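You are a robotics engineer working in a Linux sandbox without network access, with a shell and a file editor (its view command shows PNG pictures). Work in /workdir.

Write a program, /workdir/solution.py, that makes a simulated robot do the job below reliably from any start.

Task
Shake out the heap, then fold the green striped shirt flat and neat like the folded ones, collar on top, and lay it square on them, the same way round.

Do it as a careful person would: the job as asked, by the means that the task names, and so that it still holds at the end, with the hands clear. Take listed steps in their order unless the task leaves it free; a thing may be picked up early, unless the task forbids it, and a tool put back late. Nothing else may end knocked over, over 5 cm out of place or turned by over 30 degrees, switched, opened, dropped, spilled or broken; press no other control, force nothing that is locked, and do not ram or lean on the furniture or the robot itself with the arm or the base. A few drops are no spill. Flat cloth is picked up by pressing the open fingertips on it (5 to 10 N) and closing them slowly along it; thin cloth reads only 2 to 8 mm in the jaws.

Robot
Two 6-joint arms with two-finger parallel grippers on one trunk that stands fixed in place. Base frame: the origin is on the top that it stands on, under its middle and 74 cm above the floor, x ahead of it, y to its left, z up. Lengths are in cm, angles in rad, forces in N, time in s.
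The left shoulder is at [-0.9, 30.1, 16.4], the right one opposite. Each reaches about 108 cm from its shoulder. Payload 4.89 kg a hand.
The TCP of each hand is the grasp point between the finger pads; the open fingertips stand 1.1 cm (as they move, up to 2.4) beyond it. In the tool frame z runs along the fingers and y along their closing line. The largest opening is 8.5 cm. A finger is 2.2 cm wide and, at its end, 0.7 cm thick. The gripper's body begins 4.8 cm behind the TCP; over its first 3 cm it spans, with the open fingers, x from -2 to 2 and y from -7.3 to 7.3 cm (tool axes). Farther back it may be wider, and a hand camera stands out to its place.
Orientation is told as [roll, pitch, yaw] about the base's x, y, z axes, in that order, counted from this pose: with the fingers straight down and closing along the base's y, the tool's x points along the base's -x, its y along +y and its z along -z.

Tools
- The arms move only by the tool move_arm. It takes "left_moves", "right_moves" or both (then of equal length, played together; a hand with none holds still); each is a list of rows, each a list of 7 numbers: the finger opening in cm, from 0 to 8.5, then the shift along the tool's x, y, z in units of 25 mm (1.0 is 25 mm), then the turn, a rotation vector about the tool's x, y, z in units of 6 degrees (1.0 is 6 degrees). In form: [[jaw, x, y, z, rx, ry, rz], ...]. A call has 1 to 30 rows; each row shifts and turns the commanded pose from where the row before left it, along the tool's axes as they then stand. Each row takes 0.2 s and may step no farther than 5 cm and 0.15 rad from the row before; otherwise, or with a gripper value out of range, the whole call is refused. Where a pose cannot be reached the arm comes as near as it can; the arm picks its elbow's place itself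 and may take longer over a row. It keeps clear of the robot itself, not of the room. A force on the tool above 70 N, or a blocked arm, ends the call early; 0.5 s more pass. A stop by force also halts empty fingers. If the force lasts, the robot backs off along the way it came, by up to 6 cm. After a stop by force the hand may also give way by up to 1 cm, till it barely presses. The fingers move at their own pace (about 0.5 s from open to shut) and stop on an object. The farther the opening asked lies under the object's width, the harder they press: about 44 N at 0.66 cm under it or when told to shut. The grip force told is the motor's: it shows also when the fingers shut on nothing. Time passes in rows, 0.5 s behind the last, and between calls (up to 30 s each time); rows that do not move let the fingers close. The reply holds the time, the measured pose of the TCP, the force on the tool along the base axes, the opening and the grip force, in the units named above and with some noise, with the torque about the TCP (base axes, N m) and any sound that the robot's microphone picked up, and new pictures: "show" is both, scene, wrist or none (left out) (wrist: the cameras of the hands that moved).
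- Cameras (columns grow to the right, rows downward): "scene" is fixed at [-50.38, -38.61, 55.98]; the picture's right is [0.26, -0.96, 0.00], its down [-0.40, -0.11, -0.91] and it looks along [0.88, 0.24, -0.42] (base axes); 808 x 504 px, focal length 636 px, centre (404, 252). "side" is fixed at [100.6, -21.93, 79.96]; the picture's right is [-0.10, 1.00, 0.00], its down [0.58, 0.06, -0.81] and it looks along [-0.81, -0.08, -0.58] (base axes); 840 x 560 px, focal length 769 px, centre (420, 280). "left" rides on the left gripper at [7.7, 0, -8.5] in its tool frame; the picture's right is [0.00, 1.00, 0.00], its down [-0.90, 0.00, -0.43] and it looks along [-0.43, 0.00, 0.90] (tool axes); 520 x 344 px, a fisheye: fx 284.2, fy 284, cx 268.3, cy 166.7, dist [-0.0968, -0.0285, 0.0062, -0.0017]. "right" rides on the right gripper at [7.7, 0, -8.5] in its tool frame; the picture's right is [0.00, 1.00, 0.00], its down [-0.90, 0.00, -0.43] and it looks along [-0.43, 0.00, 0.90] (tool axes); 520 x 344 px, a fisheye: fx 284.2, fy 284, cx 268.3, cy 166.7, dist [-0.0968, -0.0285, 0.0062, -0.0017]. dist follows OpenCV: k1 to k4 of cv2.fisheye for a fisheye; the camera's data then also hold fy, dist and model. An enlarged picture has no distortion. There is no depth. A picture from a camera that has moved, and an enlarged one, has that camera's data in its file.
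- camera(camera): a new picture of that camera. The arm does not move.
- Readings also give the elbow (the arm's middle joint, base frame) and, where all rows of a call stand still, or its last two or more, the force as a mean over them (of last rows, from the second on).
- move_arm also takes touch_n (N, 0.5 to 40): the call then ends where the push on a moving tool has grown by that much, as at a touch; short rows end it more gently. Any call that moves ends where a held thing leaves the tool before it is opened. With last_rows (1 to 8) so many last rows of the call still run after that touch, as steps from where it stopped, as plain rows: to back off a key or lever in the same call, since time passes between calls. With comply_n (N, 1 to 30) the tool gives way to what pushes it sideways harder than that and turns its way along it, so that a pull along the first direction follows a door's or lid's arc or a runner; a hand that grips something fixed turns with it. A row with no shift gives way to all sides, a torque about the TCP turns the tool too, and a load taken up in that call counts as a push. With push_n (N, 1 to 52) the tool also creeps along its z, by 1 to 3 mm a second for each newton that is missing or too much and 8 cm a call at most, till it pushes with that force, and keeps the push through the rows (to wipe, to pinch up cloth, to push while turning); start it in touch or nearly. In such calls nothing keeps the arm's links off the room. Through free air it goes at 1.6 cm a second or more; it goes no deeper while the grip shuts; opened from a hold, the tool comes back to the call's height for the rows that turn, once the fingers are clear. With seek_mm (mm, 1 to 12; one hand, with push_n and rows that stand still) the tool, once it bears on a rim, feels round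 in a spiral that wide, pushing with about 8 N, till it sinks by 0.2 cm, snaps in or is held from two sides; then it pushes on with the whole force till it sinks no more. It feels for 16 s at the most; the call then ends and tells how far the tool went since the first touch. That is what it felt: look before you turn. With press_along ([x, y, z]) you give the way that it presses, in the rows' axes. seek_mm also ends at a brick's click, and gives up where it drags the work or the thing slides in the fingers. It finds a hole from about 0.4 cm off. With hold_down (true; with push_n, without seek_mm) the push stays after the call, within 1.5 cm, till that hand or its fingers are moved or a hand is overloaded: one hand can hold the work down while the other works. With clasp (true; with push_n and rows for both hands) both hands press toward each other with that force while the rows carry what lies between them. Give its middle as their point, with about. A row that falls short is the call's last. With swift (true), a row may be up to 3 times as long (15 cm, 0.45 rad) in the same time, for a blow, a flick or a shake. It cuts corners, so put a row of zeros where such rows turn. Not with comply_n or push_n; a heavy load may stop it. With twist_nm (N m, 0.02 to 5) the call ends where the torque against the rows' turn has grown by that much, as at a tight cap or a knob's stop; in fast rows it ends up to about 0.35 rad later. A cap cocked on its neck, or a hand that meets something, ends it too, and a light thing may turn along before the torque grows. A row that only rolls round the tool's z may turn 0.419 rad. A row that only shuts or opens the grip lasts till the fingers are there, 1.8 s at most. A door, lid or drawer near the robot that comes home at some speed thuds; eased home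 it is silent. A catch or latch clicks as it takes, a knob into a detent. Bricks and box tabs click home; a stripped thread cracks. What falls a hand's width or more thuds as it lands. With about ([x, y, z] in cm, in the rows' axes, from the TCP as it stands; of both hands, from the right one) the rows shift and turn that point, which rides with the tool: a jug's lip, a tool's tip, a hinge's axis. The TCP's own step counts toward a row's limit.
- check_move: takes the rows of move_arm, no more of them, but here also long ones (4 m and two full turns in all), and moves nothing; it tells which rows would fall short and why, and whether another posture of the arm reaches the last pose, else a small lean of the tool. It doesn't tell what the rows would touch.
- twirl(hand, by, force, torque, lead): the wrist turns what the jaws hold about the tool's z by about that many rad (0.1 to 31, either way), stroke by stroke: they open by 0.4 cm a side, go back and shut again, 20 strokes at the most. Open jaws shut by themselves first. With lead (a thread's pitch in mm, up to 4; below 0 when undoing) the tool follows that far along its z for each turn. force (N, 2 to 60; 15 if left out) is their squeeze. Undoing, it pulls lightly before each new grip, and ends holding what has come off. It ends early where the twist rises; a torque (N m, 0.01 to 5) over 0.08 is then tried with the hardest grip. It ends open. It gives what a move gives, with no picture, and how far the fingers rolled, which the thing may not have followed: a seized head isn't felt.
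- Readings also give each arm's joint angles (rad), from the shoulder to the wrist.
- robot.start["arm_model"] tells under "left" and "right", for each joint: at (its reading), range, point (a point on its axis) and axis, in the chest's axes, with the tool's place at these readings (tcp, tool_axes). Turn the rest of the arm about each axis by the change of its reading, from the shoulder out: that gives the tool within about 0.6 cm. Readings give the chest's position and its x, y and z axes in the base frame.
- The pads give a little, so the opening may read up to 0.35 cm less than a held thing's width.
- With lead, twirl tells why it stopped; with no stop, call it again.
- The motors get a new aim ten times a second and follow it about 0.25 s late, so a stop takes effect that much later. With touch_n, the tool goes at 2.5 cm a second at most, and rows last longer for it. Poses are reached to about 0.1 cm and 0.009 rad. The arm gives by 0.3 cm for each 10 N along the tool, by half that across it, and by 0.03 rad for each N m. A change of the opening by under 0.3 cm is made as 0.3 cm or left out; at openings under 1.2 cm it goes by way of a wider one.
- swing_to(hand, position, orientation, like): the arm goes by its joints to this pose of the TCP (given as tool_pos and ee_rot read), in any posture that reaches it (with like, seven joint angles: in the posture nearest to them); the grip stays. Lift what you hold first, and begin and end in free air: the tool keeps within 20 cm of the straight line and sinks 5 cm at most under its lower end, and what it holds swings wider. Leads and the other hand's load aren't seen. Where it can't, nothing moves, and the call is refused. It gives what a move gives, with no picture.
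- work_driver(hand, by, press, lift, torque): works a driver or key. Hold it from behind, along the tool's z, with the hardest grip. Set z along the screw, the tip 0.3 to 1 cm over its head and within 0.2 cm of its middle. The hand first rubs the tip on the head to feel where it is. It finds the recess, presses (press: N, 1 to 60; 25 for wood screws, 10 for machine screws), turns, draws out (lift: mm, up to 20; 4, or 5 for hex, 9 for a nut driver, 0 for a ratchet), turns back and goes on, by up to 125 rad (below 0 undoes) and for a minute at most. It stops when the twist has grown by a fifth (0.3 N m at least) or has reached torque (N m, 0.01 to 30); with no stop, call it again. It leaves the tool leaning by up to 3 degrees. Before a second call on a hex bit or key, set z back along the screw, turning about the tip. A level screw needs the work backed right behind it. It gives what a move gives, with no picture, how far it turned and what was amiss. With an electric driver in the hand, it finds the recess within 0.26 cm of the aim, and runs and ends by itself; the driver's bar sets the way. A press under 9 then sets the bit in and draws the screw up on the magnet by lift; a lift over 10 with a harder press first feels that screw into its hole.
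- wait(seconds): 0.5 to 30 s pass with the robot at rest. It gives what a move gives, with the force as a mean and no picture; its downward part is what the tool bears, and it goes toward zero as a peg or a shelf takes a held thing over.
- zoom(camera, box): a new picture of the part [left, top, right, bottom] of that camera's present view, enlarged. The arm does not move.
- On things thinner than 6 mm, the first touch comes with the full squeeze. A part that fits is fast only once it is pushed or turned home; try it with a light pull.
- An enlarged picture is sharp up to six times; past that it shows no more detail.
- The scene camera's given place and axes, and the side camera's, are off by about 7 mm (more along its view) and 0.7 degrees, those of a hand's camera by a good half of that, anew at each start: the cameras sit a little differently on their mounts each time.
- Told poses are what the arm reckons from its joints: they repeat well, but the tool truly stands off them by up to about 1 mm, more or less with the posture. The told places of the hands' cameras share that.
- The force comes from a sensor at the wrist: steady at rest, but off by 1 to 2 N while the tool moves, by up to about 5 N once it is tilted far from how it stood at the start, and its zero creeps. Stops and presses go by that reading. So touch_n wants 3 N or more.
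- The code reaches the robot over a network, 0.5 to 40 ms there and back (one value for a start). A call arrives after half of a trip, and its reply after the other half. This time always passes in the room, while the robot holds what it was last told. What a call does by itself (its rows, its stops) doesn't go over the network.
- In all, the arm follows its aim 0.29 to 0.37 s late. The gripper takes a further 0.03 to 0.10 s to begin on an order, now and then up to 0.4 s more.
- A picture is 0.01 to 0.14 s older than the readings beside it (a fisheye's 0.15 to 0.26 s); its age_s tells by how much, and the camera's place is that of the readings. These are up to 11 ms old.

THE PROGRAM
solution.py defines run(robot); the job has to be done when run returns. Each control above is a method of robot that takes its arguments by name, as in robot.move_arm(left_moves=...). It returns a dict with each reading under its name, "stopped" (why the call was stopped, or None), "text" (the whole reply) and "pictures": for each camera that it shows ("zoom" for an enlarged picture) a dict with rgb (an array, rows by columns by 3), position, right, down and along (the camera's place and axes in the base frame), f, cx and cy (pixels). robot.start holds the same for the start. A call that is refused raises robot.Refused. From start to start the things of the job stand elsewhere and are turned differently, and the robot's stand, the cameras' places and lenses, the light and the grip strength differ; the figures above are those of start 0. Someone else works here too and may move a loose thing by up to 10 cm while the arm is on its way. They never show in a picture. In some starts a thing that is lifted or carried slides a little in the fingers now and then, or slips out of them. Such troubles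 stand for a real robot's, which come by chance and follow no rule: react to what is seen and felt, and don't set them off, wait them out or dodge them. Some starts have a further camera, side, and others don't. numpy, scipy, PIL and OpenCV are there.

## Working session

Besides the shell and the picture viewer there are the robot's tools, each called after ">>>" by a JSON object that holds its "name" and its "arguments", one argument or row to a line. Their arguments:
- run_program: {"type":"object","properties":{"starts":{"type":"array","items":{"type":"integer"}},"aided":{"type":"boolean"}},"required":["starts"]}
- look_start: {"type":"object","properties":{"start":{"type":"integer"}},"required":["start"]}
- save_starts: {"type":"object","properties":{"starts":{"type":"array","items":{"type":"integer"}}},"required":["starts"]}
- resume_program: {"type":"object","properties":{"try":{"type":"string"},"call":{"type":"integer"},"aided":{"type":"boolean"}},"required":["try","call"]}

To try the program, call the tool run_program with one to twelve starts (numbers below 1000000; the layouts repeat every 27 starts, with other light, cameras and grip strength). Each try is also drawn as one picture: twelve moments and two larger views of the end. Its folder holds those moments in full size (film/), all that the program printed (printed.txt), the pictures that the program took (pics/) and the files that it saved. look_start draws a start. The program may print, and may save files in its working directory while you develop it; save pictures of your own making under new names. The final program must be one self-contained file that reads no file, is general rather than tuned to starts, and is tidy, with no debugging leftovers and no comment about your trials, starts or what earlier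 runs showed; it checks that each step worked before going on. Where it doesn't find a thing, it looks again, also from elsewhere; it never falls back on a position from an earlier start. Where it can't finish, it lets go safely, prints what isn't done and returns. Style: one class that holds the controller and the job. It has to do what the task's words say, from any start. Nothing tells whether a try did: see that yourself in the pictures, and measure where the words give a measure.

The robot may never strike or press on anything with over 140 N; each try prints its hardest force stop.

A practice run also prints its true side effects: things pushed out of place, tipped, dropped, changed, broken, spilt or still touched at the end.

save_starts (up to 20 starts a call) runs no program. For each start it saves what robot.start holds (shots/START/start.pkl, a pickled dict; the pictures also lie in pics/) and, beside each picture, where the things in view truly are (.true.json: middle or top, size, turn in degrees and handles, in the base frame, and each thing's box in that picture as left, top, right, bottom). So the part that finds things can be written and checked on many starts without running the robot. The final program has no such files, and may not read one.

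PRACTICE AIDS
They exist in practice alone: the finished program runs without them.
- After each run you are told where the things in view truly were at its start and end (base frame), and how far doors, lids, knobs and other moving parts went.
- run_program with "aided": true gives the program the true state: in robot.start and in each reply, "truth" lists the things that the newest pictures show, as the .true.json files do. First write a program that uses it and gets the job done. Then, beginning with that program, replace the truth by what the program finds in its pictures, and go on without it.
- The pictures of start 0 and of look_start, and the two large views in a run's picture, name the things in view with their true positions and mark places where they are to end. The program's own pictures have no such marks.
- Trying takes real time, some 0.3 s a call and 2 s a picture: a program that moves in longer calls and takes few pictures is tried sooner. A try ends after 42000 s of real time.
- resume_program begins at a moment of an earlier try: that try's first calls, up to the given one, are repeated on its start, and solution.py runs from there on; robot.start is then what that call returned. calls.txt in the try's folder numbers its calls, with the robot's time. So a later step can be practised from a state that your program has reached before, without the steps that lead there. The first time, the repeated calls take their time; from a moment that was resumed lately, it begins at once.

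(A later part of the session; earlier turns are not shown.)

```bash
cd /workdir; cat src/d_job.py | head -420
```

```text
class ShirtFolder:
    """Moves the two arms and does the job."""

    def __init__(self, robot):
        self.robot, self.state = robot, dict(robot.start)
        self.jaw = {hand: min(8.5, self.state[f"{hand}_width"]) for hand in HANDS}
        self.table = self.pile = self.outline = None
        self.tilt, self.rest = dict.fromkeys(HANDS), {}
        self.random = np.random.default_rng(0)
        self.shaken, self.last = False, None
        self.misses = self.vain_shakes = self.spreads = self.redone = self.knocks = 0

    # Readings and motion

    def pose(self, hand):
        turn = Rotation.from_euler("xyz", self.state[f"{hand}_ee_rot"]).as_matrix()
        return np.array(self.state[f"{hand}_tool_pos"], float), turn @ TOOL_DOWN

    def joints(self, hand):
        return np.delete(np.array(self.state[f"{hand}_joint angles"], float), 2)

    def holds(self, hand):
        return self.jaw[hand] == 0 and self.state[f"{hand}_width"] > 0.1

    def thickness(self, hand):
        """How thick the held cloth would be without the squeeze."""
        return self.state[f"{hand}_width"] + 0.006 * self.state[f"{hand}_grasp_force"]

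    def send(self, rows, **options):
        self.state.update(self.robot.move_arm(**{f"{hand}_moves": r for hand, r in rows.items()}, **options))
        self.jaw.update({hand: r[-1][0] for hand, r in rows.items()})
        stopped = self.state["stopped"]
        if stopped and "touch_n" not in options and "left the tool" not in stopped:
            self.knocks += 1
            raise RuntimeError(f"an arm has met something ({stopped})")

    def follow(self, ways, step=4.6, turn=0.138, jaws=None, **options):
        """Play the poses (positions, axes) of the hands together; False if they did not get to the last."""
        jaws = {**self.jaw, **(jaws or {})}
        count = len(next(iter(ways.values()))[0])
        path = {hand: [self.pose(hand)] for hand in ways}
        for i, pace in enumerate(np.broadcast_to(step, count)):
            moves = {hand: (*path[hand][-1], p[i] - path[hand][-1][0],
                            Rotation.from_matrix(path[hand][-1][1].T @ R[i]).as_rotvec())
                     for hand, (p, R) in ways.items()}
            n = int(max(max(np.linalg.norm(d) / pace, np.linalg.norm(w) / turn) for _, _, d, w in moves.values())) + 1
            for hand, (p, R, d, w) in moves.items():
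                shares = np.arange(1, n + 1) / n
                path[hand] += [(p + f * d, R @ Rotation.from_rotvec(f * w).as_matrix()) for f in shares]
        scale = 3 if options.get("swift") else 1
        for first in range(1, len(next(iter(path.values()))), 30):
            goals = {hand: poses[first:first + 30] for hand, poses in path.items()}
            self.send({hand: self.rows(hand, poses, jaws[hand], scale) for hand, poses in goals.items()}, **options)
            if self.state["stopped"] or any(np.linalg.norm(self.pose(h)[0] - g[-1][0]) > 2.5 for h, g in goals.items()):
                return False
        return True

    def rows(self, hand, poses, jaw, scale):
        (p, R), rows = self.pose(hand), []
        for goal, axes in poses:
            d, w = R.T @ (goal - p), Rotation.from_matrix(R.T @ axes).as_rotvec()
            d *= min(1, 4.98 * scale / (np.linalg.norm(d) + 1e-9))
            w *= min(1, 0.1495 * scale / (np.linalg.norm(w) + 1e-9))
            rows.append([float(jaw), *(d / 2.5).tolist(), *(w / np.radians(6)).tolist()])
            p, R = p + R @ d, R @ Rotation.from_rotvec(w).as_matrix()
        return rows

    def travel(self, goal, jaws=None):
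        """Take the empty hands through free air to these joint angles."""
        for _ in range(6):
            corners = self.route(goal)
            q = np.vstack([np.linspace(a, b, 120) for a, b in zip(corners, corners[1:])])
            poses = {hand: forward(hand, q[:, k])[:2] for k, hand in enumerate(HANDS)}
            rows = np.max([np.maximum(np.linalg.norm(np.diff(p, axis=0), axis=1) / 4.3,
                                      Rotation.from_matrix(R[:-1].transpose(0, 2, 1) @ R[1:]).magnitude() / 0.128)
                           for p, R in poses.values()], 0).cumsum()
            i = [*np.searchsorted(rows, np.linspace(0, rows[-1], int(rows[-1]) + 2)[1:-1]), -1, -1]
            if self.follow({hand: (p[i], R[i]) for hand, (p, R) in poses.items()}, 4.95, 0.149, jaws):
                return
        raise RuntimeError("an arm is held up")

    # Planning

    def ground(self, xy, margin=3.0):
        if self.pile is None:
            return np.zeros(xy.shape[:-1])
        return (PILE_TOP + 0.5) * (outside(self.pile, BOARD, xy) < margin)

    def clearance(self, xy):
        """How far places on the table are from its edges, from the pile and from the robot's feet."""
        feet = [np.linalg.norm(xy - (BASE * m)[:2], axis=-1) - 8 for m in MIRROR.values()]
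        post = np.linalg.norm(xy, axis=-1) - 7
        return np.min([-outside(*self.table, xy), outside(self.pile, BOARD, xy), post, *feet], 0)

    def room(self, hand, q):
        """How clear an arm is of itself, the table, the pile and the room around the table, and its links."""
        links = forward(hand, q)[2]
        ends, radii = links[..., 3:10, :, :], RADII[3:10, None]
        gaps = [ends[..., 2] - self.ground(ends) - vec(7, 4.5, 4, 4, 4, 2.3, 1.5)[:, None]]
        if self.table:
            frame, half = self.table
            to_wall = half[1] - local(frame, ends)[..., 1] - radii
            # Things hang on the wall higher up. An arm that is mounted close to it has its elbow's swing free.
            wanted = np.interp(ends[..., 2], (30, 45), (2, OVERHANG))
            mount = half[1] - local(frame, BASE * MIRROR[hand])[1]
            wanted[..., 0, :] = wanted[..., 1, 0] = min(OVERHANG, mount - ELBOW_SWING)
            gaps += [to_wall - wanted, ELBOW_ROOM - outside(frame, half, ends) - radii]
        return np.min([self_gap(links), np.min(gaps, (0, -1, -2)), 40 * (q[..., 1] + 0.5)], 0), links

    def parks(self, hand):
        """Postures in which an idle arm can wait, and their links."""
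        now = self.joints(hand)
        q = np.array([now] + [[a, b, c, b + c, 1.57, now[5] / 2] for a in (-1.7, -1.3, -0.9, -0.5, 0, 0.5)
                              for b, c in ((0, 1.35), (0, 1.0), (0.35, 0.9))])
        gap, links = self.room(hand, q)
        usable = (gap > 0) & (links[:, -1, 1, 2] > 14)
        return q[usable], links[usable]

    def route(self, goal):
        """Corners of a free way for both arms in joint space, found by growing a tree from either end."""
        ends = np.array([[self.joints(hand) for hand in HANDS], [goal.get(hand, self.joints(hand)) for hand in HANDS]])
        floors = [min(13, forward(hand, ends[:, k])[2][:, 8:, :, 2].min() - 1.5) for k, hand in enumerate(HANDS)]

        def gap(q):
            gaps, links = zip(*(self.room(hand, q[:, k]) for k, hand in enumerate(HANDS)))
            heights = [arm[:, 8:, :, 2].min((-1, -2)) - floor for arm, floor in zip(links, floors)]
            ranges = [inverse(hand, *forward(hand, q[:, k])[:2])[1] + 1 for k, hand in enumerate(HANDS)]
            return np.min([*gaps, *heights, *ranges, mutual_gap(*links)], 0)

        def advance(a, b):
            """How far the arms get on the straight way from a to b, and whether that is all the way."""
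            q = np.linspace(a, b, int(np.abs((b - a) * (1, 1, 1, 0.6, 0.6, 0.3)).max() / 0.06) + 2)
            blocked = gap(q) < least
            return (q[max(0, blocked.argmax() - 2)], False) if blocked.any() else (b, True)

        def grow(tree, q):
            branch = min(tree, key=lambda branch: np.square(branch[-1] - q).sum())
            end, arrived = advance(branch[-1], q)
            tree.append(branch + [end])
            return arrived

        least = min(1.0, gap(ends).min() - 0.3)
        trees, q = [[[end]] for end in ends], ends[1]
        for n in range(1200):
            grow(trees[n % 2], q)
            if grow(trees[1 - n % 2], trees[n % 2][-1][-1]):
                way, corners = trees[0][-1] + trees[1][-1][::-1], [0]
                while corners[-1] < len(way) - 1:
                    later = range(len(way) - 1, corners[-1] + 1, -1)
                    corners.append(next((i for i in later if advance(way[corners[-1]], way[i])[1]), corners[-1] + 1))
                return [way[i] for i in corners]
            q = ends[0] + self.random.random((2, 1)) * (ends[1] - ends[0]) - (0, 0.1, 0.2, 0.3, 0, 0)
            q += self.random.normal(0, min(0.8, 0.15 + 0.01 * n), (2, 6)) * (1, 0.6, 0.6, 0.6, 0.5, 0.3)
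            q = np.where(self.random.random((2, 1)) < 0.25, ends[1 - n % 2], np.clip(q, JOINT_LOW, JOINT_HIGH))
        raise RuntimeError("there is no free way for the arms")

    def choices(self, hand, track, k, layers):
        """Every tilt of a hand at every key of a track, for each layer (swivel, flip), with its cost."""
        R = tool_axes(track.azimuth[:, None] + layers[:, :1, None], TILTS[:, 0], TILTS[:, 1], layers[:, 1:, None])
        p = track.points[:, k, None] - tip_reach(0) * R[..., 2]
        q, gap = inverse(hand, p, R)
        gap[:, :2, ~CAN_PINCH] = -9
        live = (gap > 0).any(2).all(1)
        if not live.any():
            return None
        layers, R, p, q, gap = layers[live], R[live], p[live], q[live], gap[live]
        reached, links = gap > 0, np.zeros(gap.shape + (len(RADII), 2, 3), np.float32)
        room, links[reached] = self.room(hand, q[reached])
        gap[reached] = np.minimum(gap[reached], room)
        cost = crowding(gap) + track.weight[:, None] * ((R[..., :2, 2] + track.wrist[:, None]) ** 2).sum(-1)
        cost[:, 0] += PINCH_COST + 2.5 * np.abs(layers[:, :1]) + 0.03 * np.abs(q[:, 0, :, 5] - self.joints(hand)[5])
        jump = np.abs(q[:, 1:, :, None, ::5] - q[:, :-1, None, :, ::5]).max(-1)
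        step = 0.5 * TILT_CHANGE + BARRED * ((jump > 1.2) | (TILT_CHANGE > 0.35))
        step[:, 0] += BARRED * (TILT_CHANGE > 0)
        step += track.style.stiff * np.abs(TILTS[:, None, 0] - TILTS[:, 0])
        return SimpleNamespace(layers=layers, p=p, R=R, q=q, links=links, cost=cost, step=step)

    def plan_with(self, track, layers):
        """The poses along a track for the hands in this order (each with its layers), or None."""
        choices, ways, park, crossed = [], [], {}, 0
        for k, hand in enumerate(layers):
            choices.append(self.choices(hand, track, k, layers[hand]))
            ways.append(choices[-1] and cheapest(choices[-1]))
            if not ways[-1] or ways[-1].cost > BARRED / 2:
                return None
        if len(ways) == 1:
            idle = next(hand for hand in HANDS if hand not in layers)
            q, links = self.parks(idle)
            j = mutual_gap(ways[0].links, links[:, None]).min(1).argmax()
            park[idle], other = q[j], np.broadcast_to(links[j], ways[0].links.shape)
        else:
            for k in (0, 1, 0, 1) if mutual_gap(ways[0].links, ways[1].links).min() < 3 else ():
                ways[k] = cheapest(choices[k], ways[1 - k].links)
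                if k and ways[k].total < BARRED / 2:
                    break
            other = ways[1].links
            grip = {hand: way.p[1] for hand, way in zip(layers, ways)}
            crossed = excess(unit(grip["right"] - grip["left"])[1] - 0.3)
        cost = sum(way.cost for way in ways) + crowding(mutual_gap(ways[0].links, other)).sum() + 12 * crossed
        if cost > BARRED / 2:
            return None
        gaps, links = zip(*map(self.halfway, layers, ways))
        worst = min(np.min(gaps), mutual_gap(links[0], other[1:] if park else links[1]).min())
        if worst < -1.5:
            return None
        cost += 4 * excess(-worst) + self.snagging(track, (ways[0].links, other))
        return SimpleNamespace(cost=cost, track=track, park=park, ways=dict(zip(layers, ways)))

    def halfway(self, hand, way):
        """The arm's room and links midway between the keys."""
        u, _, v = np.linalg.svd(way.R[1:] + way.R[:-1])
        q, gap = inverse(hand, (way.p[1:] + way.p[:-1]) / 2, u @ v)
        room, links = self.room(hand, q)
        return np.minimum(gap + 1, room), links

    def snagging(self, track, arms):
        """The cost of hanging cloth that brushes the robot or is held beyond the table."""
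        top = np.concatenate([track.points, track.points.mean(1, keepdims=True)], 1)[2:-2]
        cloth = np.stack([top - UP, at(top, np.clip(top[..., 2] - track.style.length - 2, 0, None))], -2)
        gaps = [capsule_gap(cloth, np.full(top.shape[1], 3.0), arm[2:-2, :5], RADII[:5]) for arm in arms]
        gaps.append(capsule_gap(cloth, np.full(top.shape[1], 3.0), POST, POST_RADII))
        return 0.08 * excess(-np.min(gaps, 0)).sum() + 0.02 * excess(outside(*self.table, top)).sum()

    def plan(self, track):
        """The best plan for a track with either hand at either end, or None."""
        plans, tips = [], np.linspace(track.points[:-1], track.points[1:], 6)
        if (tips[..., 2] < self.ground(tips)).any():
            return None
        for swivels in filter(len, (track.style.swivels[:1], track.style.swivels[1:])):
            swivels = {track.style.swivels[0], *swivels}
            layers = np.array([(swivel, flip) for swivel in swivels for flip in (1, -1)])
            for hands in itertools.permutations(HANDS, track.points.shape[1]):
                plans.append(self.plan_with(track, dict.fromkeys(hands, layers)))
            if any(plan and plan.cost < 6 for plan in plans):
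                break
        return min(filter(None, plans), key=lambda plan: plan.cost, default=None)

    def places(self, footprint):
        """Frames all over the table, and how badly a footprint (u, v, clearance, weight), mirrored in v, fits there."""
        xy = grid(-10, 80, -70, 71, 3.0).reshape(-1, 2)
        xy, axes = xy[self.clearance(xy) > 5], heading(np.radians(np.arange(0, 360, 15)))
        frames = np.repeat(xy, len(axes), 0)[:, None], np.tile(axes, (len(xy), 1))[:, None]
        footprint = np.vstack([footprint, np.multiply(footprint, (1, -1, 1, 1))])
        return frames, excess(footprint[:, 2] - self.clearance(place(frames, footprint[:, :2]))) @ footprint[:, 3]

    def best_place(self, frames, misfit, guess, tracks, tries=150):
        """The plan for the last of the tracks that a frame gives, at the frame where all of them go best."""
        guess, found = misfit + guess, []
        for _ in range(tries):
            i = guess.argmin()
            if len(found) == 6 or found and guess[i] > min(cost for cost, _ in found):
                break
            frame = frames[0][i, 0], frames[1][i, 0]
            alike = (np.linalg.norm(frames[0][:, 0] - frame[0], axis=1) < 7) & (frames[1][:, 0] @ frame[1] > 0.95)
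            guess[alike] += 4
            guess[i] = np.inf
            wanted = tracks(frame)
            plans = list(itertools.takewhile(bool, map(self.plan, wanted)))
            if len(plans) == len(wanted):
                plans[-1].frame = frame
                found.append((misfit[i] + 0.5 * sum(plan.cost for plan in plans), plans[-1]))
        return min(found, key=lambda f: f[0], default=(0, None))[1]

    # Seeing

    def viewpoint(self, points, z):
        """The hand and the posture for a view of these points that neither arm nor fingers hide.

        For a camera whose mount is not measured yet, a posture with the hand turned round comes first.
        """
        middle, best = (points.min(0) + points.max(0)) / 2, (np.inf,)
        offsets = np.vstack([np.zeros(2), 14 * heading(np.arange(6) * np.pi / 3)])
        eyes = np.repeat([at(middle + offset, height) for offset in offsets for height in (58, 48)], 12, 0)
        aim = Rotation.from_rotvec(np.cross(-UP, unit(at(middle, z) - eyes))).as_matrix()
        R = aim @ tool_axes(np.arange(len(eyes)) * np.pi / 6, 0.26)
        index, steps = np.arange(len(eyes))[:, None], np.arange(2, 11)
        turns = index - index % 12 + (index + steps) % 12
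        sight = np.stack(np.broadcast_arrays(eyes[:, None], at(points, z)), -2)
        x, y, depth = np.einsum("npi,nij->jnp", unit(sight[..., 1, :] - sight[..., 0, :]), R)
        pitch = np.arctan2(-x, depth)
        unseen = excess(-0.1 - pitch) + excess(pitch - np.where(np.abs(y) < 0.22, 0.9, 0.6))
        for hand, idle in (HANDS, HANDS[::-1]):
            q, gap = inverse(hand, eyes - R @ CAMERA, R)
            room, links = self.room(hand, q)
            parks, parked = self.parks(idle)
            own = np.minimum(capsule_gap(sight[:, :, None], np.zeros(1), links[:, None, :6], RADII[:6]),
                             capsule_gap(sight[:, :, None], np.zeros(1), POST, POST_RADII))
            other = capsule_gap(sight[:, None, :, None], np.zeros(1), parked[:, None], RADII)
            cost = (BARRED * (np.minimum(gap, room) < 1) + 12 * unseen.sum(1) + 0.4 * np.clip(2 - own, 0, 6).sum(1)
                    + 0.1 * np.linalg.norm(eyes[:, :2] - middle, axis=1) + 0.25 * np.abs(q - self.joints(hand)).max(1))
            cost = (cost[:, None] + BARRED * (mutual_gap(links[:, None], parked) < 2)
                    + 0.4 * np.clip(4 - other, 0, 8).sum(2) + 0.2 * np.abs(parks - self.joints(idle)).max(1))
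            second = cost[turns] + 5 * (1 + np.cos(steps * np.pi / 6))[:, None]
            total = cost + 0.3 * np.minimum(second.min(1), 30) * (self.tilt[hand] is None)
            i, j = np.unravel_index(total.argmin(), total.shape)
            if total[i, j] < best[0]:
                views = [turns[i, second[i, :, j].argmin()], i] if self.tilt[hand] is None else [i]
                best = total[i, j], hand, [{hand: q[n], idle: parks[j]} for n in views if cost[n, j] < BARRED]
        return best[1:] if best[0] < BARRED else self.viewpoint(points + 0.2 * (MIDDLE - middle), z)

    def look(self, points, z=0.0):
        """A picture of these points from above, corrected for the way its camera sits on the mount."""
        (hand, postures), pictures = self.viewpoint(points, z), []
        for posture in postures:
            self.travel(posture, dict.fromkeys(HANDS, 8.5))
            pictures.append(self.picture(hand))
        if len(pictures) == 2:
            self.tilt[hand] = mount_error(pictures, at(points.mean(0) + grid(-26, 26, -26, 26, 0.4), z).reshape(-1, 3))
        return pictures[-1] if self.tilt[hand] is None else tilted(pictures[-1], self.tilt[hand])

    def picture(self, hand):
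        return self.robot.camera(camera=hand)["pictures"][hand]

    def lookouts(self):
        """Places spread over the table, from which to look for a thing that is missing."""
        frame, half = self.table
        return sorted(place(frame, half * [(0, 0), (0.5, 0.5), (0.5, -0.5), (-0.5, 0.5), (-0.5, -0.5)]),
                      key=lambda xy: np.linalg.norm(xy - MIDDLE))

    def survey(self):
        """Find the table, the pile and roughly the heap."""
        self.travel({hand: inverse(hand, SURVEY * MIRROR[hand], tool_axes(np.pi / 2, 0.44))[0] for hand in HANDS})
        pictures = [self.picture(hand) for hand in HANDS]
        views = [top_view(picture, MIDDLE, 90, 0, 1.0) for picture in pictures]
        self.table = wall_on_left(views, *fit_table(views))
        frame, score = max((match(top_view(p, vec(25, 0), 55, PILE_TOP, 0.5), PACKAGE) for p in pictures),
                           key=lambda found: found[1])
        self.pile = frame
        if score < 0.75:
            self.find_pile()
        heaps = [view.points.mean(0) for view in map(self.shirt_in, pictures) if view]
        self.outline = ring(np.mean(heaps, 0) if heaps else MIDDLE, 15)

    def find_pile(self, shirt=None):
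        """Measure the pile from above, leaving out the frame of a shirt that lies near it."""
        for spot in [self.pile[0], *self.lookouts()]:
            for _ in range(2):
                view = top_view(self.look(ring(spot, 15), PILE_TOP), spot, 36, PILE_TOP)
                if shirt:
                    keep_only(view, view.mask & (outside(shirt, vec(12, 20), seen_at(view, 1.0)) > 0))
                frame, score = match(view, PACKAGE)
                if score > 0.72 and np.linalg.norm(frame[0] - spot) < 6:
                    self.pile = frame
                    return
                if score < 0.55:
                    break
                spot = frame[0]
        raise RuntimeError("the pile is not to be found")

    def shirt_in(self, picture):
        """The top view of the shirt alone, or None if the picture does not show it."""
        centre = MIDDLE
        for half, cell in ((70, 0.5), (36, CELL)):
            view = top_view(picture, centre, half, 0.5, cell)
            pile = np.minimum(*(outside(self.pile, FOLDED, xy) for xy in (view.xy, seen_at(view, PILE_TOP))))
            pieces = blobs(keep_only(view, view.mask & (pile > 1.5) & (outside(*self.table, view.xy) < 12)), 50)
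            if not pieces:
                return None
            points = keep_only(view, pieces[0]).points
            centre = (points.min(0) + points.max(0)) / 2
        return view

    def find_shirt(self):
        """The top view of the shirt from straight above it, or None if it is nowhere on the table."""
        for outline in [self.outline] + [ring(spot, 25) for spot in self.lookouts()]:
            for _ in range(3):
                picture = self.look(outline)
                frame, score = match(top_view(picture, self.pile[0], 28, PILE_TOP, 0.5), PACKAGE)
                if score > 0.75 and 2.5 < np.linalg.norm(frame[0] - self.pile[0]) < 13:
                    self.pile = frame
                view = self.shirt_in(picture)
                if view is None:
                    break
                self.outline = view.points[(view.points @ heading(np.arange(8) * np.pi / 4).T).argmax(0)]
                if np.abs(self.outline.min(0) + self.outline.max(0) - outline.min(0) - outline.max(0)).max() < 18:
                    return view
                outline = self.outline
        return None

    # Handling cloth

    def descend(self, plan, jaw, rise):
        """Bring the fingertips down to this far above the plan's grips; False if something stops them much higher."""
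        ways = plan.ways
        self.travel({**plan.park, **{hand: way.q[0] for hand, way in ways.items()}}, dict.fromkeys(ways, jaw))
        self.rest = {hand: self.state[f"{hand}_contact_force"][2] for hand in ways}
        shorter = tip_reach(0) - tip_reach(jaw)
        goals = {hand: way.p[1] + (rise + 1.1 * abs(way.R[1][2, 0])) * UP + shorter * way.R[1][:, 2]
                 for hand, way in ways.items()}
        self.follow({hand: ([goals[hand]], [way.R[1]]) for hand, way in ways.items()}, touch_n=10)
        return all(np.linalg.norm(self.pose(hand)[0] - goals[hand]) < 2.2 for hand in ways)

    def pinch(self, plan):
        """Press the open fingertips on the cloth and close them along it; True if every hand has enough of it."""
        style, ways = plan.track.style, plan.ways
        jaw, push = style.jaw + 0.8 * min(self.misses, 2), style.push + min(self.misses, 2)
        if not self.descend(plan, jaw, 0.6):
            return False
        for _ in range(5):
            self.send({hand: [[jaw, 0, 0, 0, 0, 0, 0]] * 4 for hand in ways}, push_n=push)
            if all(self.state[f"{hand}_contact_force"][2] - self.rest[hand] > 0.55 * push for hand in ways):
                break
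        openings, rows = [*np.arange(jaw - 0.8, 1.0, -0.8), 0, 0], {}
        for hand in ways:
            # Where the jaws close along the line between the hands, the inner finger stays in its place.
            (p, R), middle = self.pose(hand), plan.track.points[0].mean(0)
            inward = np.cos(style.closing) * R[:, 1] @ unit(middle - at(p, middle[2]))
            aside = inward * (jaw / 2 - 0.3) / 2.5 / (len(openings) - 1)
            rows[hand] = [[float(opening), 0.12 * (-1) ** k, float(aside * (k > 0)), -0.01, 0, 0, 0]
                          for k, opening in enumerate(openings)]
        self.send(rows)
        return all(self.holds(hand) and (self.thickness(hand) > style.thin or self.misses > 1) for hand in ways)

    def carry(self, plan, keys, **options):
        """Take the hands through keys of a plan. Returns the keys that are left if a hand loses the cloth."""
        keys, holding = list(keys), [hand for hand in plan.ways if self.holds(hand)]
        while keys:
            if self.follow({hand: (way.p[keys], way.R[keys]) for hand, way in plan.ways.items()}, **options):
```

```bash
cd /workdir; sed -n 420,700p src/d_job.py
```

```text
            if self.follow({hand: (way.p[keys], way.R[keys]) for hand, way in plan.ways.items()}, **options):
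                return []
            away = sum(np.linalg.norm(way.p[keys] - self.pose(hand)[0], axis=1) for hand, way in plan.ways.items())
            keys = keys[away.argmin() + 1:]
            if not all(map(self.holds, holding)):
                break
        return keys

    def let_go(self, plan, key=-1):
        """Open the fingers, draw them out of the cloth and go to a key of the plan."""
        ways, jaws = {}, {}
        for hand, way in plan.ways.items():
            p, R = self.pose(hand)
            ways[hand] = [p - back * R[:, 2] for back in (0.3, 0.6, 0.9, 3)] + [way.p[key]], [R] * 4 + [way.R[key]]
            jaws[hand] = min(8.5, max(2.5, self.state[f"{hand}_width"] + 1.8))
        self.follow(ways, 3.5, jaws=jaws)

    def take(self, plan):
        """Pinch the cloth and bring it to where it hangs; False, with empty hands, if that fails."""
        self.misses += 1 if not self.pinch(plan) else -self.misses
        if self.misses:
            self.let_go(plan, 0)
            return False
        keys = range(2, plan.track.hang + 1)
        left = self.carry(plan, keys, step=4.8)
        if all(map(self.holds, plan.ways)):
            return True
        if plan.track.style in (HALVE, DRAPE):
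            self.carry(plan, range(keys.stop - len(left) - 1, 1, -1))
            self.let_go(plan, 0)
        else:
            self.lay(plan, keys.stop - len(left))
        return False

    def lay(self, plan, first=None):
        """Lay the cloth down along the rest of the plan and let go."""
        keys = range(first or plan.track.hang + 1, len(plan.track.points) - 1)
        while keys:
            keys = self.carry(plan, keys, step=plan.track.style.speed)
        self.last, self.outline = plan.track.style, place(plan.frame, plan.track.style.outline)
        self.let_go(plan)

    def release(self):
        """Lower what the hands still hold, open them and raise them."""
        def shift(hands, rise, **options):
            self.follow({hand: ([self.pose(hand)[0] + rise * UP], [self.pose(hand)[1]]) for hand in hands}, **options)

        holding = list(filter(self.holds, HANDS))
        if holding:
            with contextlib.suppress(RuntimeError, self.robot.Refused):
                shift(holding, min(0, PILE_TOP + 7 - min(self.pose(hand)[0][2] for hand in holding)), touch_n=10)
        low = [hand for hand in HANDS if hand in holding or self.pose(hand)[0][2] < 13]
        if low:
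            with contextlib.suppress(RuntimeError, self.robot.Refused):
                shift(low, 0, jaws=dict.fromkeys(low, 4.0))
                shift(low, 8)

    # The job

    def drag(self, view, grips):
        """Slide the shirt with one hand to where these two grips are easy to reach; False if there is no way to."""
        core = view.xy.reshape(-1, 2)[ndimage.distance_transform_edt(view.mask).argmax()]
        shifts = grid(-24, 25, -24, 25, 3.0).reshape(-1, 1, 2)
        frames = core + shifts, np.broadcast_to(vec(1, 0), shifts.shape)
        misfit = (0.3 * excess(3 - self.clearance(self.outline + shifts)).sum(1)
                  + 0.3 * excess(8 - self.clearance(core + shifts * np.linspace(0, 1, 5)[:, None])).sum(1)
                  + 0.04 * np.linalg.norm(shifts[:, 0], axis=1)
                  + 0.15 * np.abs(shifts[:, 0] @ unit(grips[1] - grips[0])))
        floor = 1.0 + self.ground(core, -3.5)
        plan = self.best_place(frames, misfit, effort(grips + shifts), lambda frame: [
            pinch_track(SHAKE, grips + frame[0] - core),
            hand_track(DRAG, core[None], floor, [at([core], floor + 1.5), at([frame[0]], 2.5), at([frame[0]], 1.5)],
                       [0.0] * 3, np.zeros(2))])
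        if not plan or np.linalg.norm(plan.frame[0] - core) < 4:
            return False
        if self.take(plan):
            self.lay(plan)
        return True

    def shake(self, grips, floor, safe, widest, front_up=False):
        """Lift the shirt by two points, stretch and shake it and lay it down; False if there is no way to.

        The hands part to the safe span, and on to the widest one unless the cloth gets taut before. With front_up, the
        first grip ends on the left.
        """
        def track(frame, span):
            ends = place(frame, [(12, span / 2), (12, -span / 2)])
            ends = ends if front_up or effort(grips, ends) < effort(grips, ends[::-1]) else ends[::-1]
            return lay_track(SHAKE, grips, floor, ends, frame[1], slack=max(0.1, span - safe))

        if not self.plan(pinch_track(SHAKE, grips, floor)):
            return False
        hem = 12 - SHAKE.laid[self.shaken]
        body = [(u, v, 2, 0.6) for u in np.linspace(hem + 7, 12, 3) for v in (4, 11)]
        rim = [(hem + 1, v, 3, 1.2) for v in (3, 10, 16)] + [(hem + 7, 17, 1, 0.6), (hem - 3, 15, 0, 0.2)]
        frames, misfit = self.places(body + rim + [(12, 16, 4.5, 1), (0, 17, 0, 0.3)])
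        ends, corners = (place(frames, [(u, v), (u, -v)]) for u, v in ((12, 0.4 * widest), (hem + 2, 14)))
        guess = np.minimum(effort(grips, ends), effort(grips, ends[:, ::-1]) + BARRED * front_up) + effort(corners)
        plan = self.best_place(frames, misfit, guess, lambda frame: [
            *(pinch_track(SPREAD, place(frame, mirrored((hem + u, 14)))) for u in (6, 1)), track(frame, widest)])
        if plan and self.take(plan):
            taut = plan.track.hang + 1
            self.follow({hand: (way.p[[taut]], way.R[[taut]]) for hand, way in plan.ways.items()}, touch_n=4)
            span = np.linalg.norm(np.subtract(*(p + tip_reach(0) * R[:, 2] for p, R in map(self.pose, HANDS))))
            if span < widest - 1:
                layers = {hand: way.layer[None] for hand, way in plan.ways.items()}
                narrower = self.plan_with(track(plan.frame, max(safe, span - 1.5)), layers)
                if narrower:
                    plan.track, plan.ways, taut = narrower.track, narrower.ways, narrower.track.hang + 1
                self.carry(plan, [taut])
            self.carry(plan, taut + np.array([1, 0, 1, 0, 0]), step=14, turn=0.42, swift=True)
            self.shaken, self.vain_shakes = True, self.vain_shakes + 1
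            self.lay(plan, taut + 1)
        return bool(plan)

    def shake_by(self, view, tips, front_up):
        """Shake the shirt by these tips, or first drag it to where they are handy; False if there is no way to."""
        grips = inside_tips(view.points, tips, SHAKE.inset + 0.5 * min(self.misses, 2))
        apart = np.linalg.norm(grips[1] - grips[0])
        easy = self.plan(pinch_track(SHAKE, grips))
        if not self.shaken and self.last is not DRAG and (not easy or easy.cost > AWKWARD) and self.drag(view, grips):
            return True
        widest = max(SHAKE.span, apart)
        safe = min(widest, apart * (0.5 + 0.5 * np.sqrt(max(1, AREA / area(view)))))
        return self.shake(grips, 0.3 + self.ground(grips, -3.5), safe, widest, front_up)

    def shake_out(self, view, frame):
        """Shake the shirt by its sleeves if its frame is known, else by two tips; False if there is no way to."""
        pairs = [(sleeve_tips(view, frame), True)] if frame else []
        pairs += [(tips, False) for tips in farthest_tips(view.points)]
        first = (self.vain_shakes + self.misses // 2) % 4
        return (any(self.shake_by(view, *pair) for pair in pairs[first:] + pairs[:first])
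                or self.last is not DRAG and any(self.drag(view, tips) for tips, _ in pairs[:3]))

    def spread(self, view, hem):
        """Lift the shirt by the corners of its hem and lay it out face up; False if there is no way to."""
        uv, sides = local(hem, view.points), (SPREAD.side, -SPREAD.side)
        grips = place(hem, [(uv[np.abs(uv[:, 1] - v) < 1.5, 0].min(initial=3) + SPREAD.inset, v) for v in sides])
        ends = np.array([(SPREAD.inset - LENGTH / 2, v) for v in sides])[::face(view, hem)]
        middle = np.array([(HALF_FOLD - LENGTH / 2, s * HALVE.side) for s in (1, -1)])
        body = [(u, *rest) for u in np.linspace(-21, 21, 7) for rest in ((3.5, 1, 1), (10, 1.5, 1.2), (15.5, 0.5, 0.5))]
        frames, misfit = self.places(body + [(-21, 14, 1, 0.6), (12, 23, 0, 0.15), (26, 8, 0, 0.15)])
        guess = effort(grips, place(frames, ends)) + effort(place(frames, middle))
        plan = self.best_place(frames, misfit, guess, lambda frame: [
            pinch_track(HALVE, place(frame, middle)), lay_track(SPREAD, grips, 0.3, place(frame, ends), -frame[1])])
        if plan and self.take(plan):
            self.spreads += 1
            self.lay(plan)
        return bool(plan)

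    def halve(self, view, flat):
        """Lift the shirt across its middle and lay it down doubled, collar on top; False if there is no way to."""
        grips = place(flat, [(extent(view, flat)[1, 0] / 2, s * HALVE.side) for s in (1, -1)])
        ends = np.array([(HALVE.inset - FOLDED[0], s * HALVE.side) for s in (1, -1)])
        body = [(u, *rest) for u in (-11, -4, 3, 10) for rest in ((3.5, 1, 1), (10, 1.5, 1.2), (15.5, 0.5, 1))]
        frames, misfit = self.places(body + [(2, 22, 0, 0.3), (17, 10, 0, 0.3)])
        misfit += 0.01 * np.linalg.norm(place(frames, ends) - grips, axis=-1).sum(-1)
        for side in self.drape_sides():
            held = place(frames, DRAPE.grips * (1, side))
            guess = effort(grips, place(frames, ends)) + effort(held, self.drape_ends(side))
            plan = self.best_place(frames, misfit, guess, lambda frame: [
                self.drape_track(frame, side), lay_track(HALVE, grips, 0.3, place(frame, ends), -frame[1])])
            if plan:
                if self.take(plan):
                    self.lay(plan)
                return True
        return False

    def drape_ends(self, side):
        return place(self.pile, DRAPE.ends * (1, side))

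    def drape_track(self, frame, side):
        return lay_track(DRAPE, place(frame, DRAPE.grips * (1, side)), 0.5, self.drape_ends(side),
                         side * left_of(self.pile[1]), PILE_TOP + 0.3, bulge=10 * (self.pile[0][0] < 0))

    def drape_sides(self):
        """The sides of the pile on which the hands can end, the easier first."""
        plans = {side: self.plan(self.drape_track((MIDDLE + (15, 0), self.pile[1]), side)) for side in (1, -1)}
        return sorted(plans, key=lambda side: plans[side].cost if plans[side] else BARRED)

    def drape(self, view, halved):
        """Lift the doubled shirt along one side and drape it on the pile in three; False if there is no way to."""
        frame = place(halved, (extent(view, halved)[:, 0].mean(), 0)), halved[1]
        self.find_pile(frame)
        plan = min(filter(None, (self.plan(self.drape_track(frame, side)) for side in (1, -1))),
                   key=lambda plan: plan.cost, default=None)
        if plan and self.take(plan):
            plan.frame = self.pile
            self.lay(plan)
            self.pat()
        return bool(plan)

    def pat(self):
        """Press the corners of the folded shirt flat, or the nearest spots on its sides that a hand gets to."""
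        for u, v in PAT.corners:
            spots = place(self.pile, [[(share * u, v)] for share in (1, 0.6, 0.25)])
            plans = (self.plan(pinch_track(PAT, spot, PILE_TOP + 0.9)) for spot in spots)
            plan = next((plan for plan in plans if plan and plan.cost < 2 * AWKWARD), None)
            if plan:
                self.descend(plan, PAT.jaw, 0)
                self.carry(plan, [0])

    def inspect(self):
        """Whether the shirt lies neatly on the pile, and its frame there (None if much of it lies beside the pile)."""
        view = top_view(self.look(ring(self.pile[0], 17), PILE_TOP), self.pile[0], 32, PILE_TOP + THICKNESS)
        pieces = blobs(keep_only(view, view.mask & (outside(*self.table, view.xy) < 3)), 50)
        if not pieces or (outside(self.pile, BOARD, keep_only(view, np.any(pieces, 0)).points) > 2).mean() > 0.25:
            return False, None
        frame, score = match(view, PACKAGE)
        if score < 0.6:
            return False, self.pile
        u, v = local(frame, view.points).T
        flush = (np.ptp(extent(view, self.pile), axis=0) < 2 * FOLDED + 2.3).all()
        square = frame[1] @ self.pile[1] > np.cos(0.14)
        collar_in_middle = abs(np.percentile(v[u > 0], (0.2, 99.8)).mean()) < 1.8
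        smooth = score > 0.85 - 0.03 * self.redone and creases(view, frame) < 2.5 + 1.5 * self.redone
        return smooth and flush and square and collar_in_middle, frame

    def lift_off(self, frame):
        """Take the shirt off the pile by one of its sides; False if there is no way to."""
        for side in (1, -1)[::(-1) ** self.misses]:
            grips = place(frame, DRAPE.ends * (1, side))
            apart = np.linalg.norm(grips[1] - grips[0])
            if self.shake(grips, PILE_TOP + THICKNESS, apart, apart):
                return True
        return False

    def advance(self, view):
        """Do the next thing that the shirt on the table needs; False if there is no way to."""
        known, again, hopeful = None, False, self.misses < 4
        if self.shaken:
            lenience = 0.015 * np.clip(self.spreads - 1, 0, 6)
            for shape, length, least, act in ((HALVED, 22.3, 0.895, self.drape), (FLAT, LENGTH, 0.86, self.halve)):
                frame, score = match(view, shape)
                if score > 0.7 and abs(np.ptp(extent(view, frame)[:, 0]) - length) < 2.3:
                    known, again = frame, shape is FLAT and self.spreads % 2
                    if hopeful and score > least - lenience and act(view, frame):
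                        return True
            hem, score = match(view, HEM)
            if score > 0.93:
                known, self.vain_shakes = known or hem, 0
                # Laid on its face, the shirt curls its hem under, so it is turned over first.
                if hopeful and face(view, hem) < 0 and self.shake_by(view, sleeve_tips(view, hem), True):
                    return True
                if hopeful and (again or self.last is not SPREAD) and self.spread(view, hem):
                    return True
        return self.shake_out(view, known)

    def step(self):
        """Look, and do what comes next; True once the job is done."""
        if self.outline is None:
            self.survey()
        if self.last is DRAPE:
            neat, frame = self.inspect()
            self.last, self.redone = None, self.redone + 1
            if neat or frame and self.lift_off(frame):
                return neat
        view = self.find_shirt()
        on_pile = not view or outside(self.pile, BOARD, view.points).min() < 1
        if not (view and self.advance(view) or on_pile and self.lift_off(self.pile)):
            raise RuntimeError("the shirt is out of reach")
        return False

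    def run(self):
        setbacks = []
        for _ in range(ROUNDS):
            try:
                if self.step():
                    print("The shirt lies folded on the pile.")
                    return
            except (RuntimeError, self.robot.Refused) as error:
                setbacks.append(str(error))
                self.release()
            if len(setbacks) > 3 or self.knocks > 1 or self.misses > 7:
                break
        undone = "folded neatly on the pile" if self.shaken else "shaken out, folded or laid on the pile"
        print(f"Not done: the shirt is not {undone}.", *setbacks, sep="\n")


def run(robot):
    ShirtFolder(robot).run()
```

```bash
cd /workdir; cat src/b_vision.py; cat dev/mockall.sh; ls dev
```

```text
# The shirt: u runs from the hem to the collar, v across. Frames of folded shirts stand in their middle.
LENGTH, AREA, HALF_FOLD = 42.8, 1500.0, 21.2
STRIPE_FROM, STRIPE_TO, STRIPE_PITCH, STRIPE_WIDTH = 3.6, 33.4, 5.93, 3.2
FOLDED, BOARD, PILE_TOP, THICKNESS = vec(11.2, 9.1), vec(13.5, 11.3), 5.0, 2.3
CELL, FINGER_ROW = 0.25, 210


def grid(u0, u1, v0, v1, step):
    return np.stack(np.meshgrid(np.arange(u0, u1, step), np.arange(v0, v1, step), indexing="ij"), -1)


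def front_print(u, v):
    """1 where the shirt's front is white, -1 where it is green, 0 on the number."""
    stripe = (np.abs(np.abs(v) % STRIPE_PITCH - STRIPE_PITCH / 2) < STRIPE_WIDTH / 2) & (np.abs(v) < 2 * STRIPE_PITCH)
    white = stripe & (u > STRIPE_FROM) & (u < STRIPE_TO)
    return np.where((np.abs(v) < 1.4) & (np.abs(u - 25.5) < 3.8), 0.5, 2.0 * white - 1)


def pattern(uv, **layers):
    """Sample points with a weight for each layer of a top view; a perfect match scores 1."""
    total = sum(np.abs(w).sum() for w in layers.values())
    return SimpleNamespace(uv=uv.reshape(-1, 2), layers={k: w.ravel() / total for k, w in layers.items()})


def front_pattern(start):
    """The shirt spread out face up, from this far above its hem on."""
    uv = grid(max(start - 4, 0) + 1.25, 40.5, -19.75, 20, 0.5)
    u, v = uv[..., 0], np.abs(uv[..., 1])
    inside = np.where(v < 7, 1, 0.5 * ((v < 15) & (u < 36))) * (u > start + 1)
    around = (v > 17) & (u < 22) | (u < start - 1)
    return pattern(uv, tone=front_print(u, v) * inside, cloth=-0.5 * around)


def hem_pattern():
    uv = grid(-3.75, 12, -19.75, 20, 0.5)
    u, v = uv[..., 0], np.abs(uv[..., 1])
    inside, around = (u > 0.8) & (v < 14.8), (u < -0.8) | (v > 17)
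    return pattern(uv, cloth=inside * np.where((u < 4) | (v > 11.5), 1, 0.1) - 1.0 * around,
                   tone=-1.0 * (inside & (u < 2.5)))


def folded_pattern():
    uv = grid(-13.75, 14, -11.75, 12, 0.5)
    u, v = uv[..., 0], uv[..., 1]
    inside, around = (np.abs(u + 1) < 9.5) & (np.abs(v) < 8.3), (np.abs(uv) > FOLDED + 0.9).any(-1)
    return pattern(uv, tone=front_print(u + STRIPE_TO - 1.0, v) * inside, cloth=-1.0 * around)


FLAT, HALVED, HEM, PACKAGE = front_pattern(0), front_pattern(HALF_FOLD - 0.6), hem_pattern(), folded_pattern()


def project(picture, points):
    d = points - np.asarray(picture["position"])
    x, y, z = (d @ np.asarray(picture[k]) for k in ("right", "down", "along"))
    r = np.hypot(x, y) + 1e-9
    angle = np.arctan2(r, z)
    if picture.get("model") == "fisheye":
        radius = angle * np.polyval([*picture["dist"][::-1], 1], angle ** 2)
    else:
        radius = np.tan(np.minimum(angle, 1.2))
    scale = np.where(angle < 1.2, radius, 99) / r
    return picture["cx"] + picture["f"] * x * scale, picture["cy"] + picture.get("fy", picture["f"]) * y * scale


def tilted(picture, tilt):
    """The picture with its camera turned about its own right and down axes."""
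    names = ("right", "down", "along")
    axes = np.array([picture[name] for name in names])
    return {**picture, **dict(zip(names, Rotation.from_rotvec(tilt @ axes[:2]).apply(axes)))}


def mount_error(pictures, points):
    """The tilt at which two pictures from one place, turned against each other, show the same cloth at these points."""
    rows = np.array([project(picture, points)[1] for picture in pictures])
    points = points[((rows > 10) & (rows < FINGER_ROW)).all(0)]
    colours = [np.moveaxis(np.log(picture["rgb"] + 3.0), -1, 0) for picture in pictures]
    greens = [ndimage.gaussian_filter(np.clip(4 * (g - np.maximum(r, b)) - 0.3, 0, 1), 1.5) for r, g, b in colours]

    def shown(tilt):
        return [ndimage.map_coordinates(green, project(tilted(picture, tilt), points)[::-1], order=1, mode="nearest")
                for picture, green in zip(pictures, greens)]

    tilt = optimize.minimize(lambda tilt: np.abs(np.subtract(*shown(tilt))).sum() + 1e4 * tilt @ tilt, np.zeros(2),
                             method="Nelder-Mead", options=dict(initial_simplex=0.01 * np.eye(3, 2), xatol=2e-4)).x
    first, second = shown(tilt)
    trusted = first.sum() > 250 and np.abs(first - second).sum() < 0.15 * first.sum() and np.linalg.norm(tilt) < 0.04
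    return tilt if trusted else None


def top_view(picture, centre, half, z, cell=CELL):
    """The picture drawn on the level plane at height z and sorted by colour."""
    xy = centre + grid(-half, half, -half, half, cell)
    u, v = project(picture, at(xy, z))
    rgb = cv2.remap(cv2.GaussianBlur(picture["rgb"], (0, 0), 0.7), u.astype(np.float32), v.astype(np.float32),
                    cv2.INTER_LINEAR)
    r, g, b = np.moveaxis(np.log(rgb + 3.0), -1, 0)
    green = ndimage.binary_opening((g - r > 0.22) & (g > b), iterations=int(0.3 / cell) + 1)
    level = np.median(g[green]) if green.any() else np.inf
    white = ~green & (np.abs(r - b) < 0.32) & (g > level - 0.1) & (ndimage.distance_transform_edt(~green) * cell < 4)
    if white.any():
        white &= r - b < np.median((r - b)[white]) + 0.17
    view = SimpleNamespace(xy=xy, cell=cell, z=z, eye=np.asarray(picture["position"], float), warmth=r - b, light=r,
                           green=green, white=white)
    return keep_only(view, ndimage.binary_fill_holes(ndimage.binary_opening(green | white, iterations=2)))


def keep_only(view, mask):
    view.mask, view.points = mask, view.xy[mask]
    view.cloth = 2.0 * mask - 1
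    view.tone = (1.0 * view.white - view.green) * mask
    return view


def area(view):
    return len(view.points) * view.cell ** 2


def seen_at(view, z):
    """Where the view's lines of sight cross another height."""
    return view.eye[:2] + (view.xy - view.eye[:2]) * (view.eye[2] - z) / (view.eye[2] - view.z)


def blobs(view, least):
    """Connected pieces of cloth with at least so much green in them, the largest first."""
    labels, n = ndimage.label(view.mask)
    area = np.bincount(labels[view.green & view.mask], minlength=n + 1) * view.cell ** 2
    return [labels == k for k in np.argsort(-area) if k and area[k] >= least]


def sample(view, layer, xy):
    return ndimage.map_coordinates(layer, np.moveaxis((xy - view.xy[0, 0]) / view.cell, -1, 0), order=1, mode="nearest")


def agreement(view, shape, frame):
    xy = place(frame, shape.uv)
    return sum(sample(view, getattr(view, name), xy) @ w for name, w in shape.layers.items())


def match(view, shape):
    """The frame in which a pattern fits the view best, and its score."""
    skip = int(round(0.5 / view.cell))
    maps = {name: getattr(view, name)[::skip, ::skip].astype(np.float32) for name in shape.layers}
    middle = shape.uv.mean(0)
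    reach = int(np.linalg.norm(shape.uv - middle, axis=1).max() * 2) + 2
    found = []
    for angle in np.radians(np.arange(0, 360, 5)):
        cells = np.round(2 * place((0, heading(angle)), shape.uv - middle)).astype(int) + reach
        score = 0
        for name, w in shape.layers.items():
            kernel = np.zeros((2 * reach + 1,) * 2, np.float32)
            np.add.at(kernel, tuple(cells.T), w)
            score = score + cv2.filter2D(maps[name], -1, kernel, borderType=cv2.BORDER_REPLICATE)
        i, j = np.unravel_index(score.argmax(), score.shape)
        found.append((score[i, j], *view.xy[i * skip, j * skip], 20 * angle))

    def frame(x):
        return place((x[:2], heading(x[2] / 20)), -middle), heading(x[2] / 20)

    x = np.array(max(found)[1:])
    best = optimize.minimize(lambda x: -agreement(view, shape, frame(x)), x, method="Nelder-Mead",
                             options=dict(initial_simplex=x + np.vstack([np.zeros(3), 0.6 * np.eye(3)]), xatol=0.03))
    return frame(best.x), -best.fun


def extent(view, frame):
    """The lowest and the highest u and v of the cloth."""
    return np.percentile(local(frame, view.points), (0.2, 99.8), axis=0)


def face(view, frame):
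    """-1 if the shirt shows its plain back above the hem, else 1."""
    return -1 if sample(view, view.tone + 0.6 * view.mask, place(frame, grid(5, 12, -11, 11, 0.5))).sum() < 0 else 1


def creases(view, frame):
    """The area of the edges that run across the stripes of a folded shirt, to the left and right of its number."""
    uv = grid(-9, -0.4, -7.75, 7.8, CELL)
    light = sample(view, view.light, place(frame, uv))[:, np.abs(uv[0, :, 1]) > 1.9]
    return (np.abs(light[3:] - light[:-3]) > 0.25).sum() * CELL ** 2


def farthest_tips(points):
    """Pairs of far apart corners of an outline, the farthest first."""
    hull = cv2.convexHull(points.astype(np.float32))[:, 0].astype(float)
    pairs = []
    for pair in sorted(itertools.combinations(hull, 2), key=lambda p: -np.linalg.norm(p[0] - p[1])):
        pair = np.array(pair)
        if all(min(np.abs(pair - p).max(), np.abs(pair[::-1] - p).max()) > 6 for p in pairs):
            pairs.append(pair)
    return pairs[:8]


def sleeve_tips(view, frame):
    """The ends of the sleeves; with the front up and the collar ahead, the first one lies on the left."""
    u, v = local(frame, view.points).T
    return view.points[[np.argmax(side * v - 0.3 * np.abs(u - 29)) for side in (1, -1)[::face(view, frame)]]]


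def inside_tips(points, tips, depth):
    """Points this far in from tips of the cloth, in the middle of the cloth there."""
    middles = [points[np.linalg.norm(points - tip, axis=1) < 2 * depth].mean(0) for tip in tips]
    return tips + depth * unit(middles - tips)


def fit_table(views):
    """The rectangle that best covers the wood colour around the robot: its frame and half sizes."""
    xy, vote = views[0].xy, -0.002
    for view in views:
        seen = (view.warmth > 0.35) & (view.light > 3.8)
        wood = np.percentile(view.warmth[seen & (np.linalg.norm(xy - (20, 0), axis=-1) < 30)], 60)
        shades = np.clip(100 * view.warmth[seen], 0, 100 * wood).astype(np.uint8)
        limit = cv2.threshold(shades, 0, 1, cv2.THRESH_OTSU)[0] / 100
        vote = vote + seen * np.clip(np.minimum(view.warmth - limit, wood + 0.35 - view.warmth), -0.1, 0.1)
    edges, best = np.arange(-130, 131), (-np.inf,)
    for angle in np.radians(np.arange(0, 90, 1.0)):
        u, v = local((0, heading(angle)), xy).reshape(-1, 2).T
        votes = np.histogram2d(u, v, (edges, edges), weights=vote.ravel())[0]
        box = np.array([[110, 150], [110, 150]])
        for k in (0, 1) * 4:
            total = np.r_[0, np.moveaxis(votes, k, 0)[:, slice(*box[1 - k])].sum(1).cumsum()]
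            box[k] = total[:126].argmin(), 135 + total[135:].argmax()
        score = total[box[1, 1]] - total[box[1, 0]]
        if score > best[0]:
            best = score, (place((0, heading(angle)), edges[box].mean(1)), heading(angle)), np.diff(box).ravel() / 2
    return best[1:]


def wall_on_left(views, frame, half):
    """The table's frame, with the long side behind which less floor shows on its left, and its half sizes."""
    axis = frame[1] if half[0] > half[1] else left_of(frame[1])
    half = np.sort(half)[::-1]
    u, v = np.moveaxis(local((frame[0], axis), views[0].xy), -1, 0)
    beyond = np.sign(v) * ((np.abs(u) < half[0]) & (np.abs(np.abs(v) - half[1] - 12) < 9))
    floor = sum(np.sign(view.warmth - 0.33) * (view.light > 4.3) for view in views)
    return (frame[0], -axis if (floor * beyond).sum() > 0 else axis), half
cd /workdir; cat dev/v0.py dev/log_tail.py > /tmp/tail0.py; TAIL=/tmp/tail0.py TB=${TB:-200} OMP_NUM_THREADS=1 python dev/sim.py "$@" | grep -v "^The shirt lies" | tail -${TL:-60}; bash dev/costs.sh "$@"; grep -H -E "RELEASE|inspect False" $(for n in "$@"; do echo /tmp/mock_start$n/log.txt; done) | cut -c1-400 | head
__pycache__
base.py
batch3.py
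build.sh
calib.py
calib2.py
costs.sh
ctl.py
ctl_old.py
cyc.py
ed.py
ends.py
exp_base.py
exp_tail.py
fin.py
final.py
flare.py
geo.py
halves.py
halves2.py
hangs.py
head200.py
hems.py
hfold.py
insp.py
insp2.py
kin.py
lay.py
layouts.json
log.py
log_tail.py
m1.jpg
m2.jpg
mock.py
mockall.sh
mont.py
motion.py
moves.py
offline.py
offs.py
one.py
replan.py
scores.py
seq.py
show.py
sim.py
stages.py
sweep.py
v0.py
v10.py
v11.py
v4.py
v5.py
v6.py
v7.py
v8.py
v9.py
why.py
why2.py
xs.py
```

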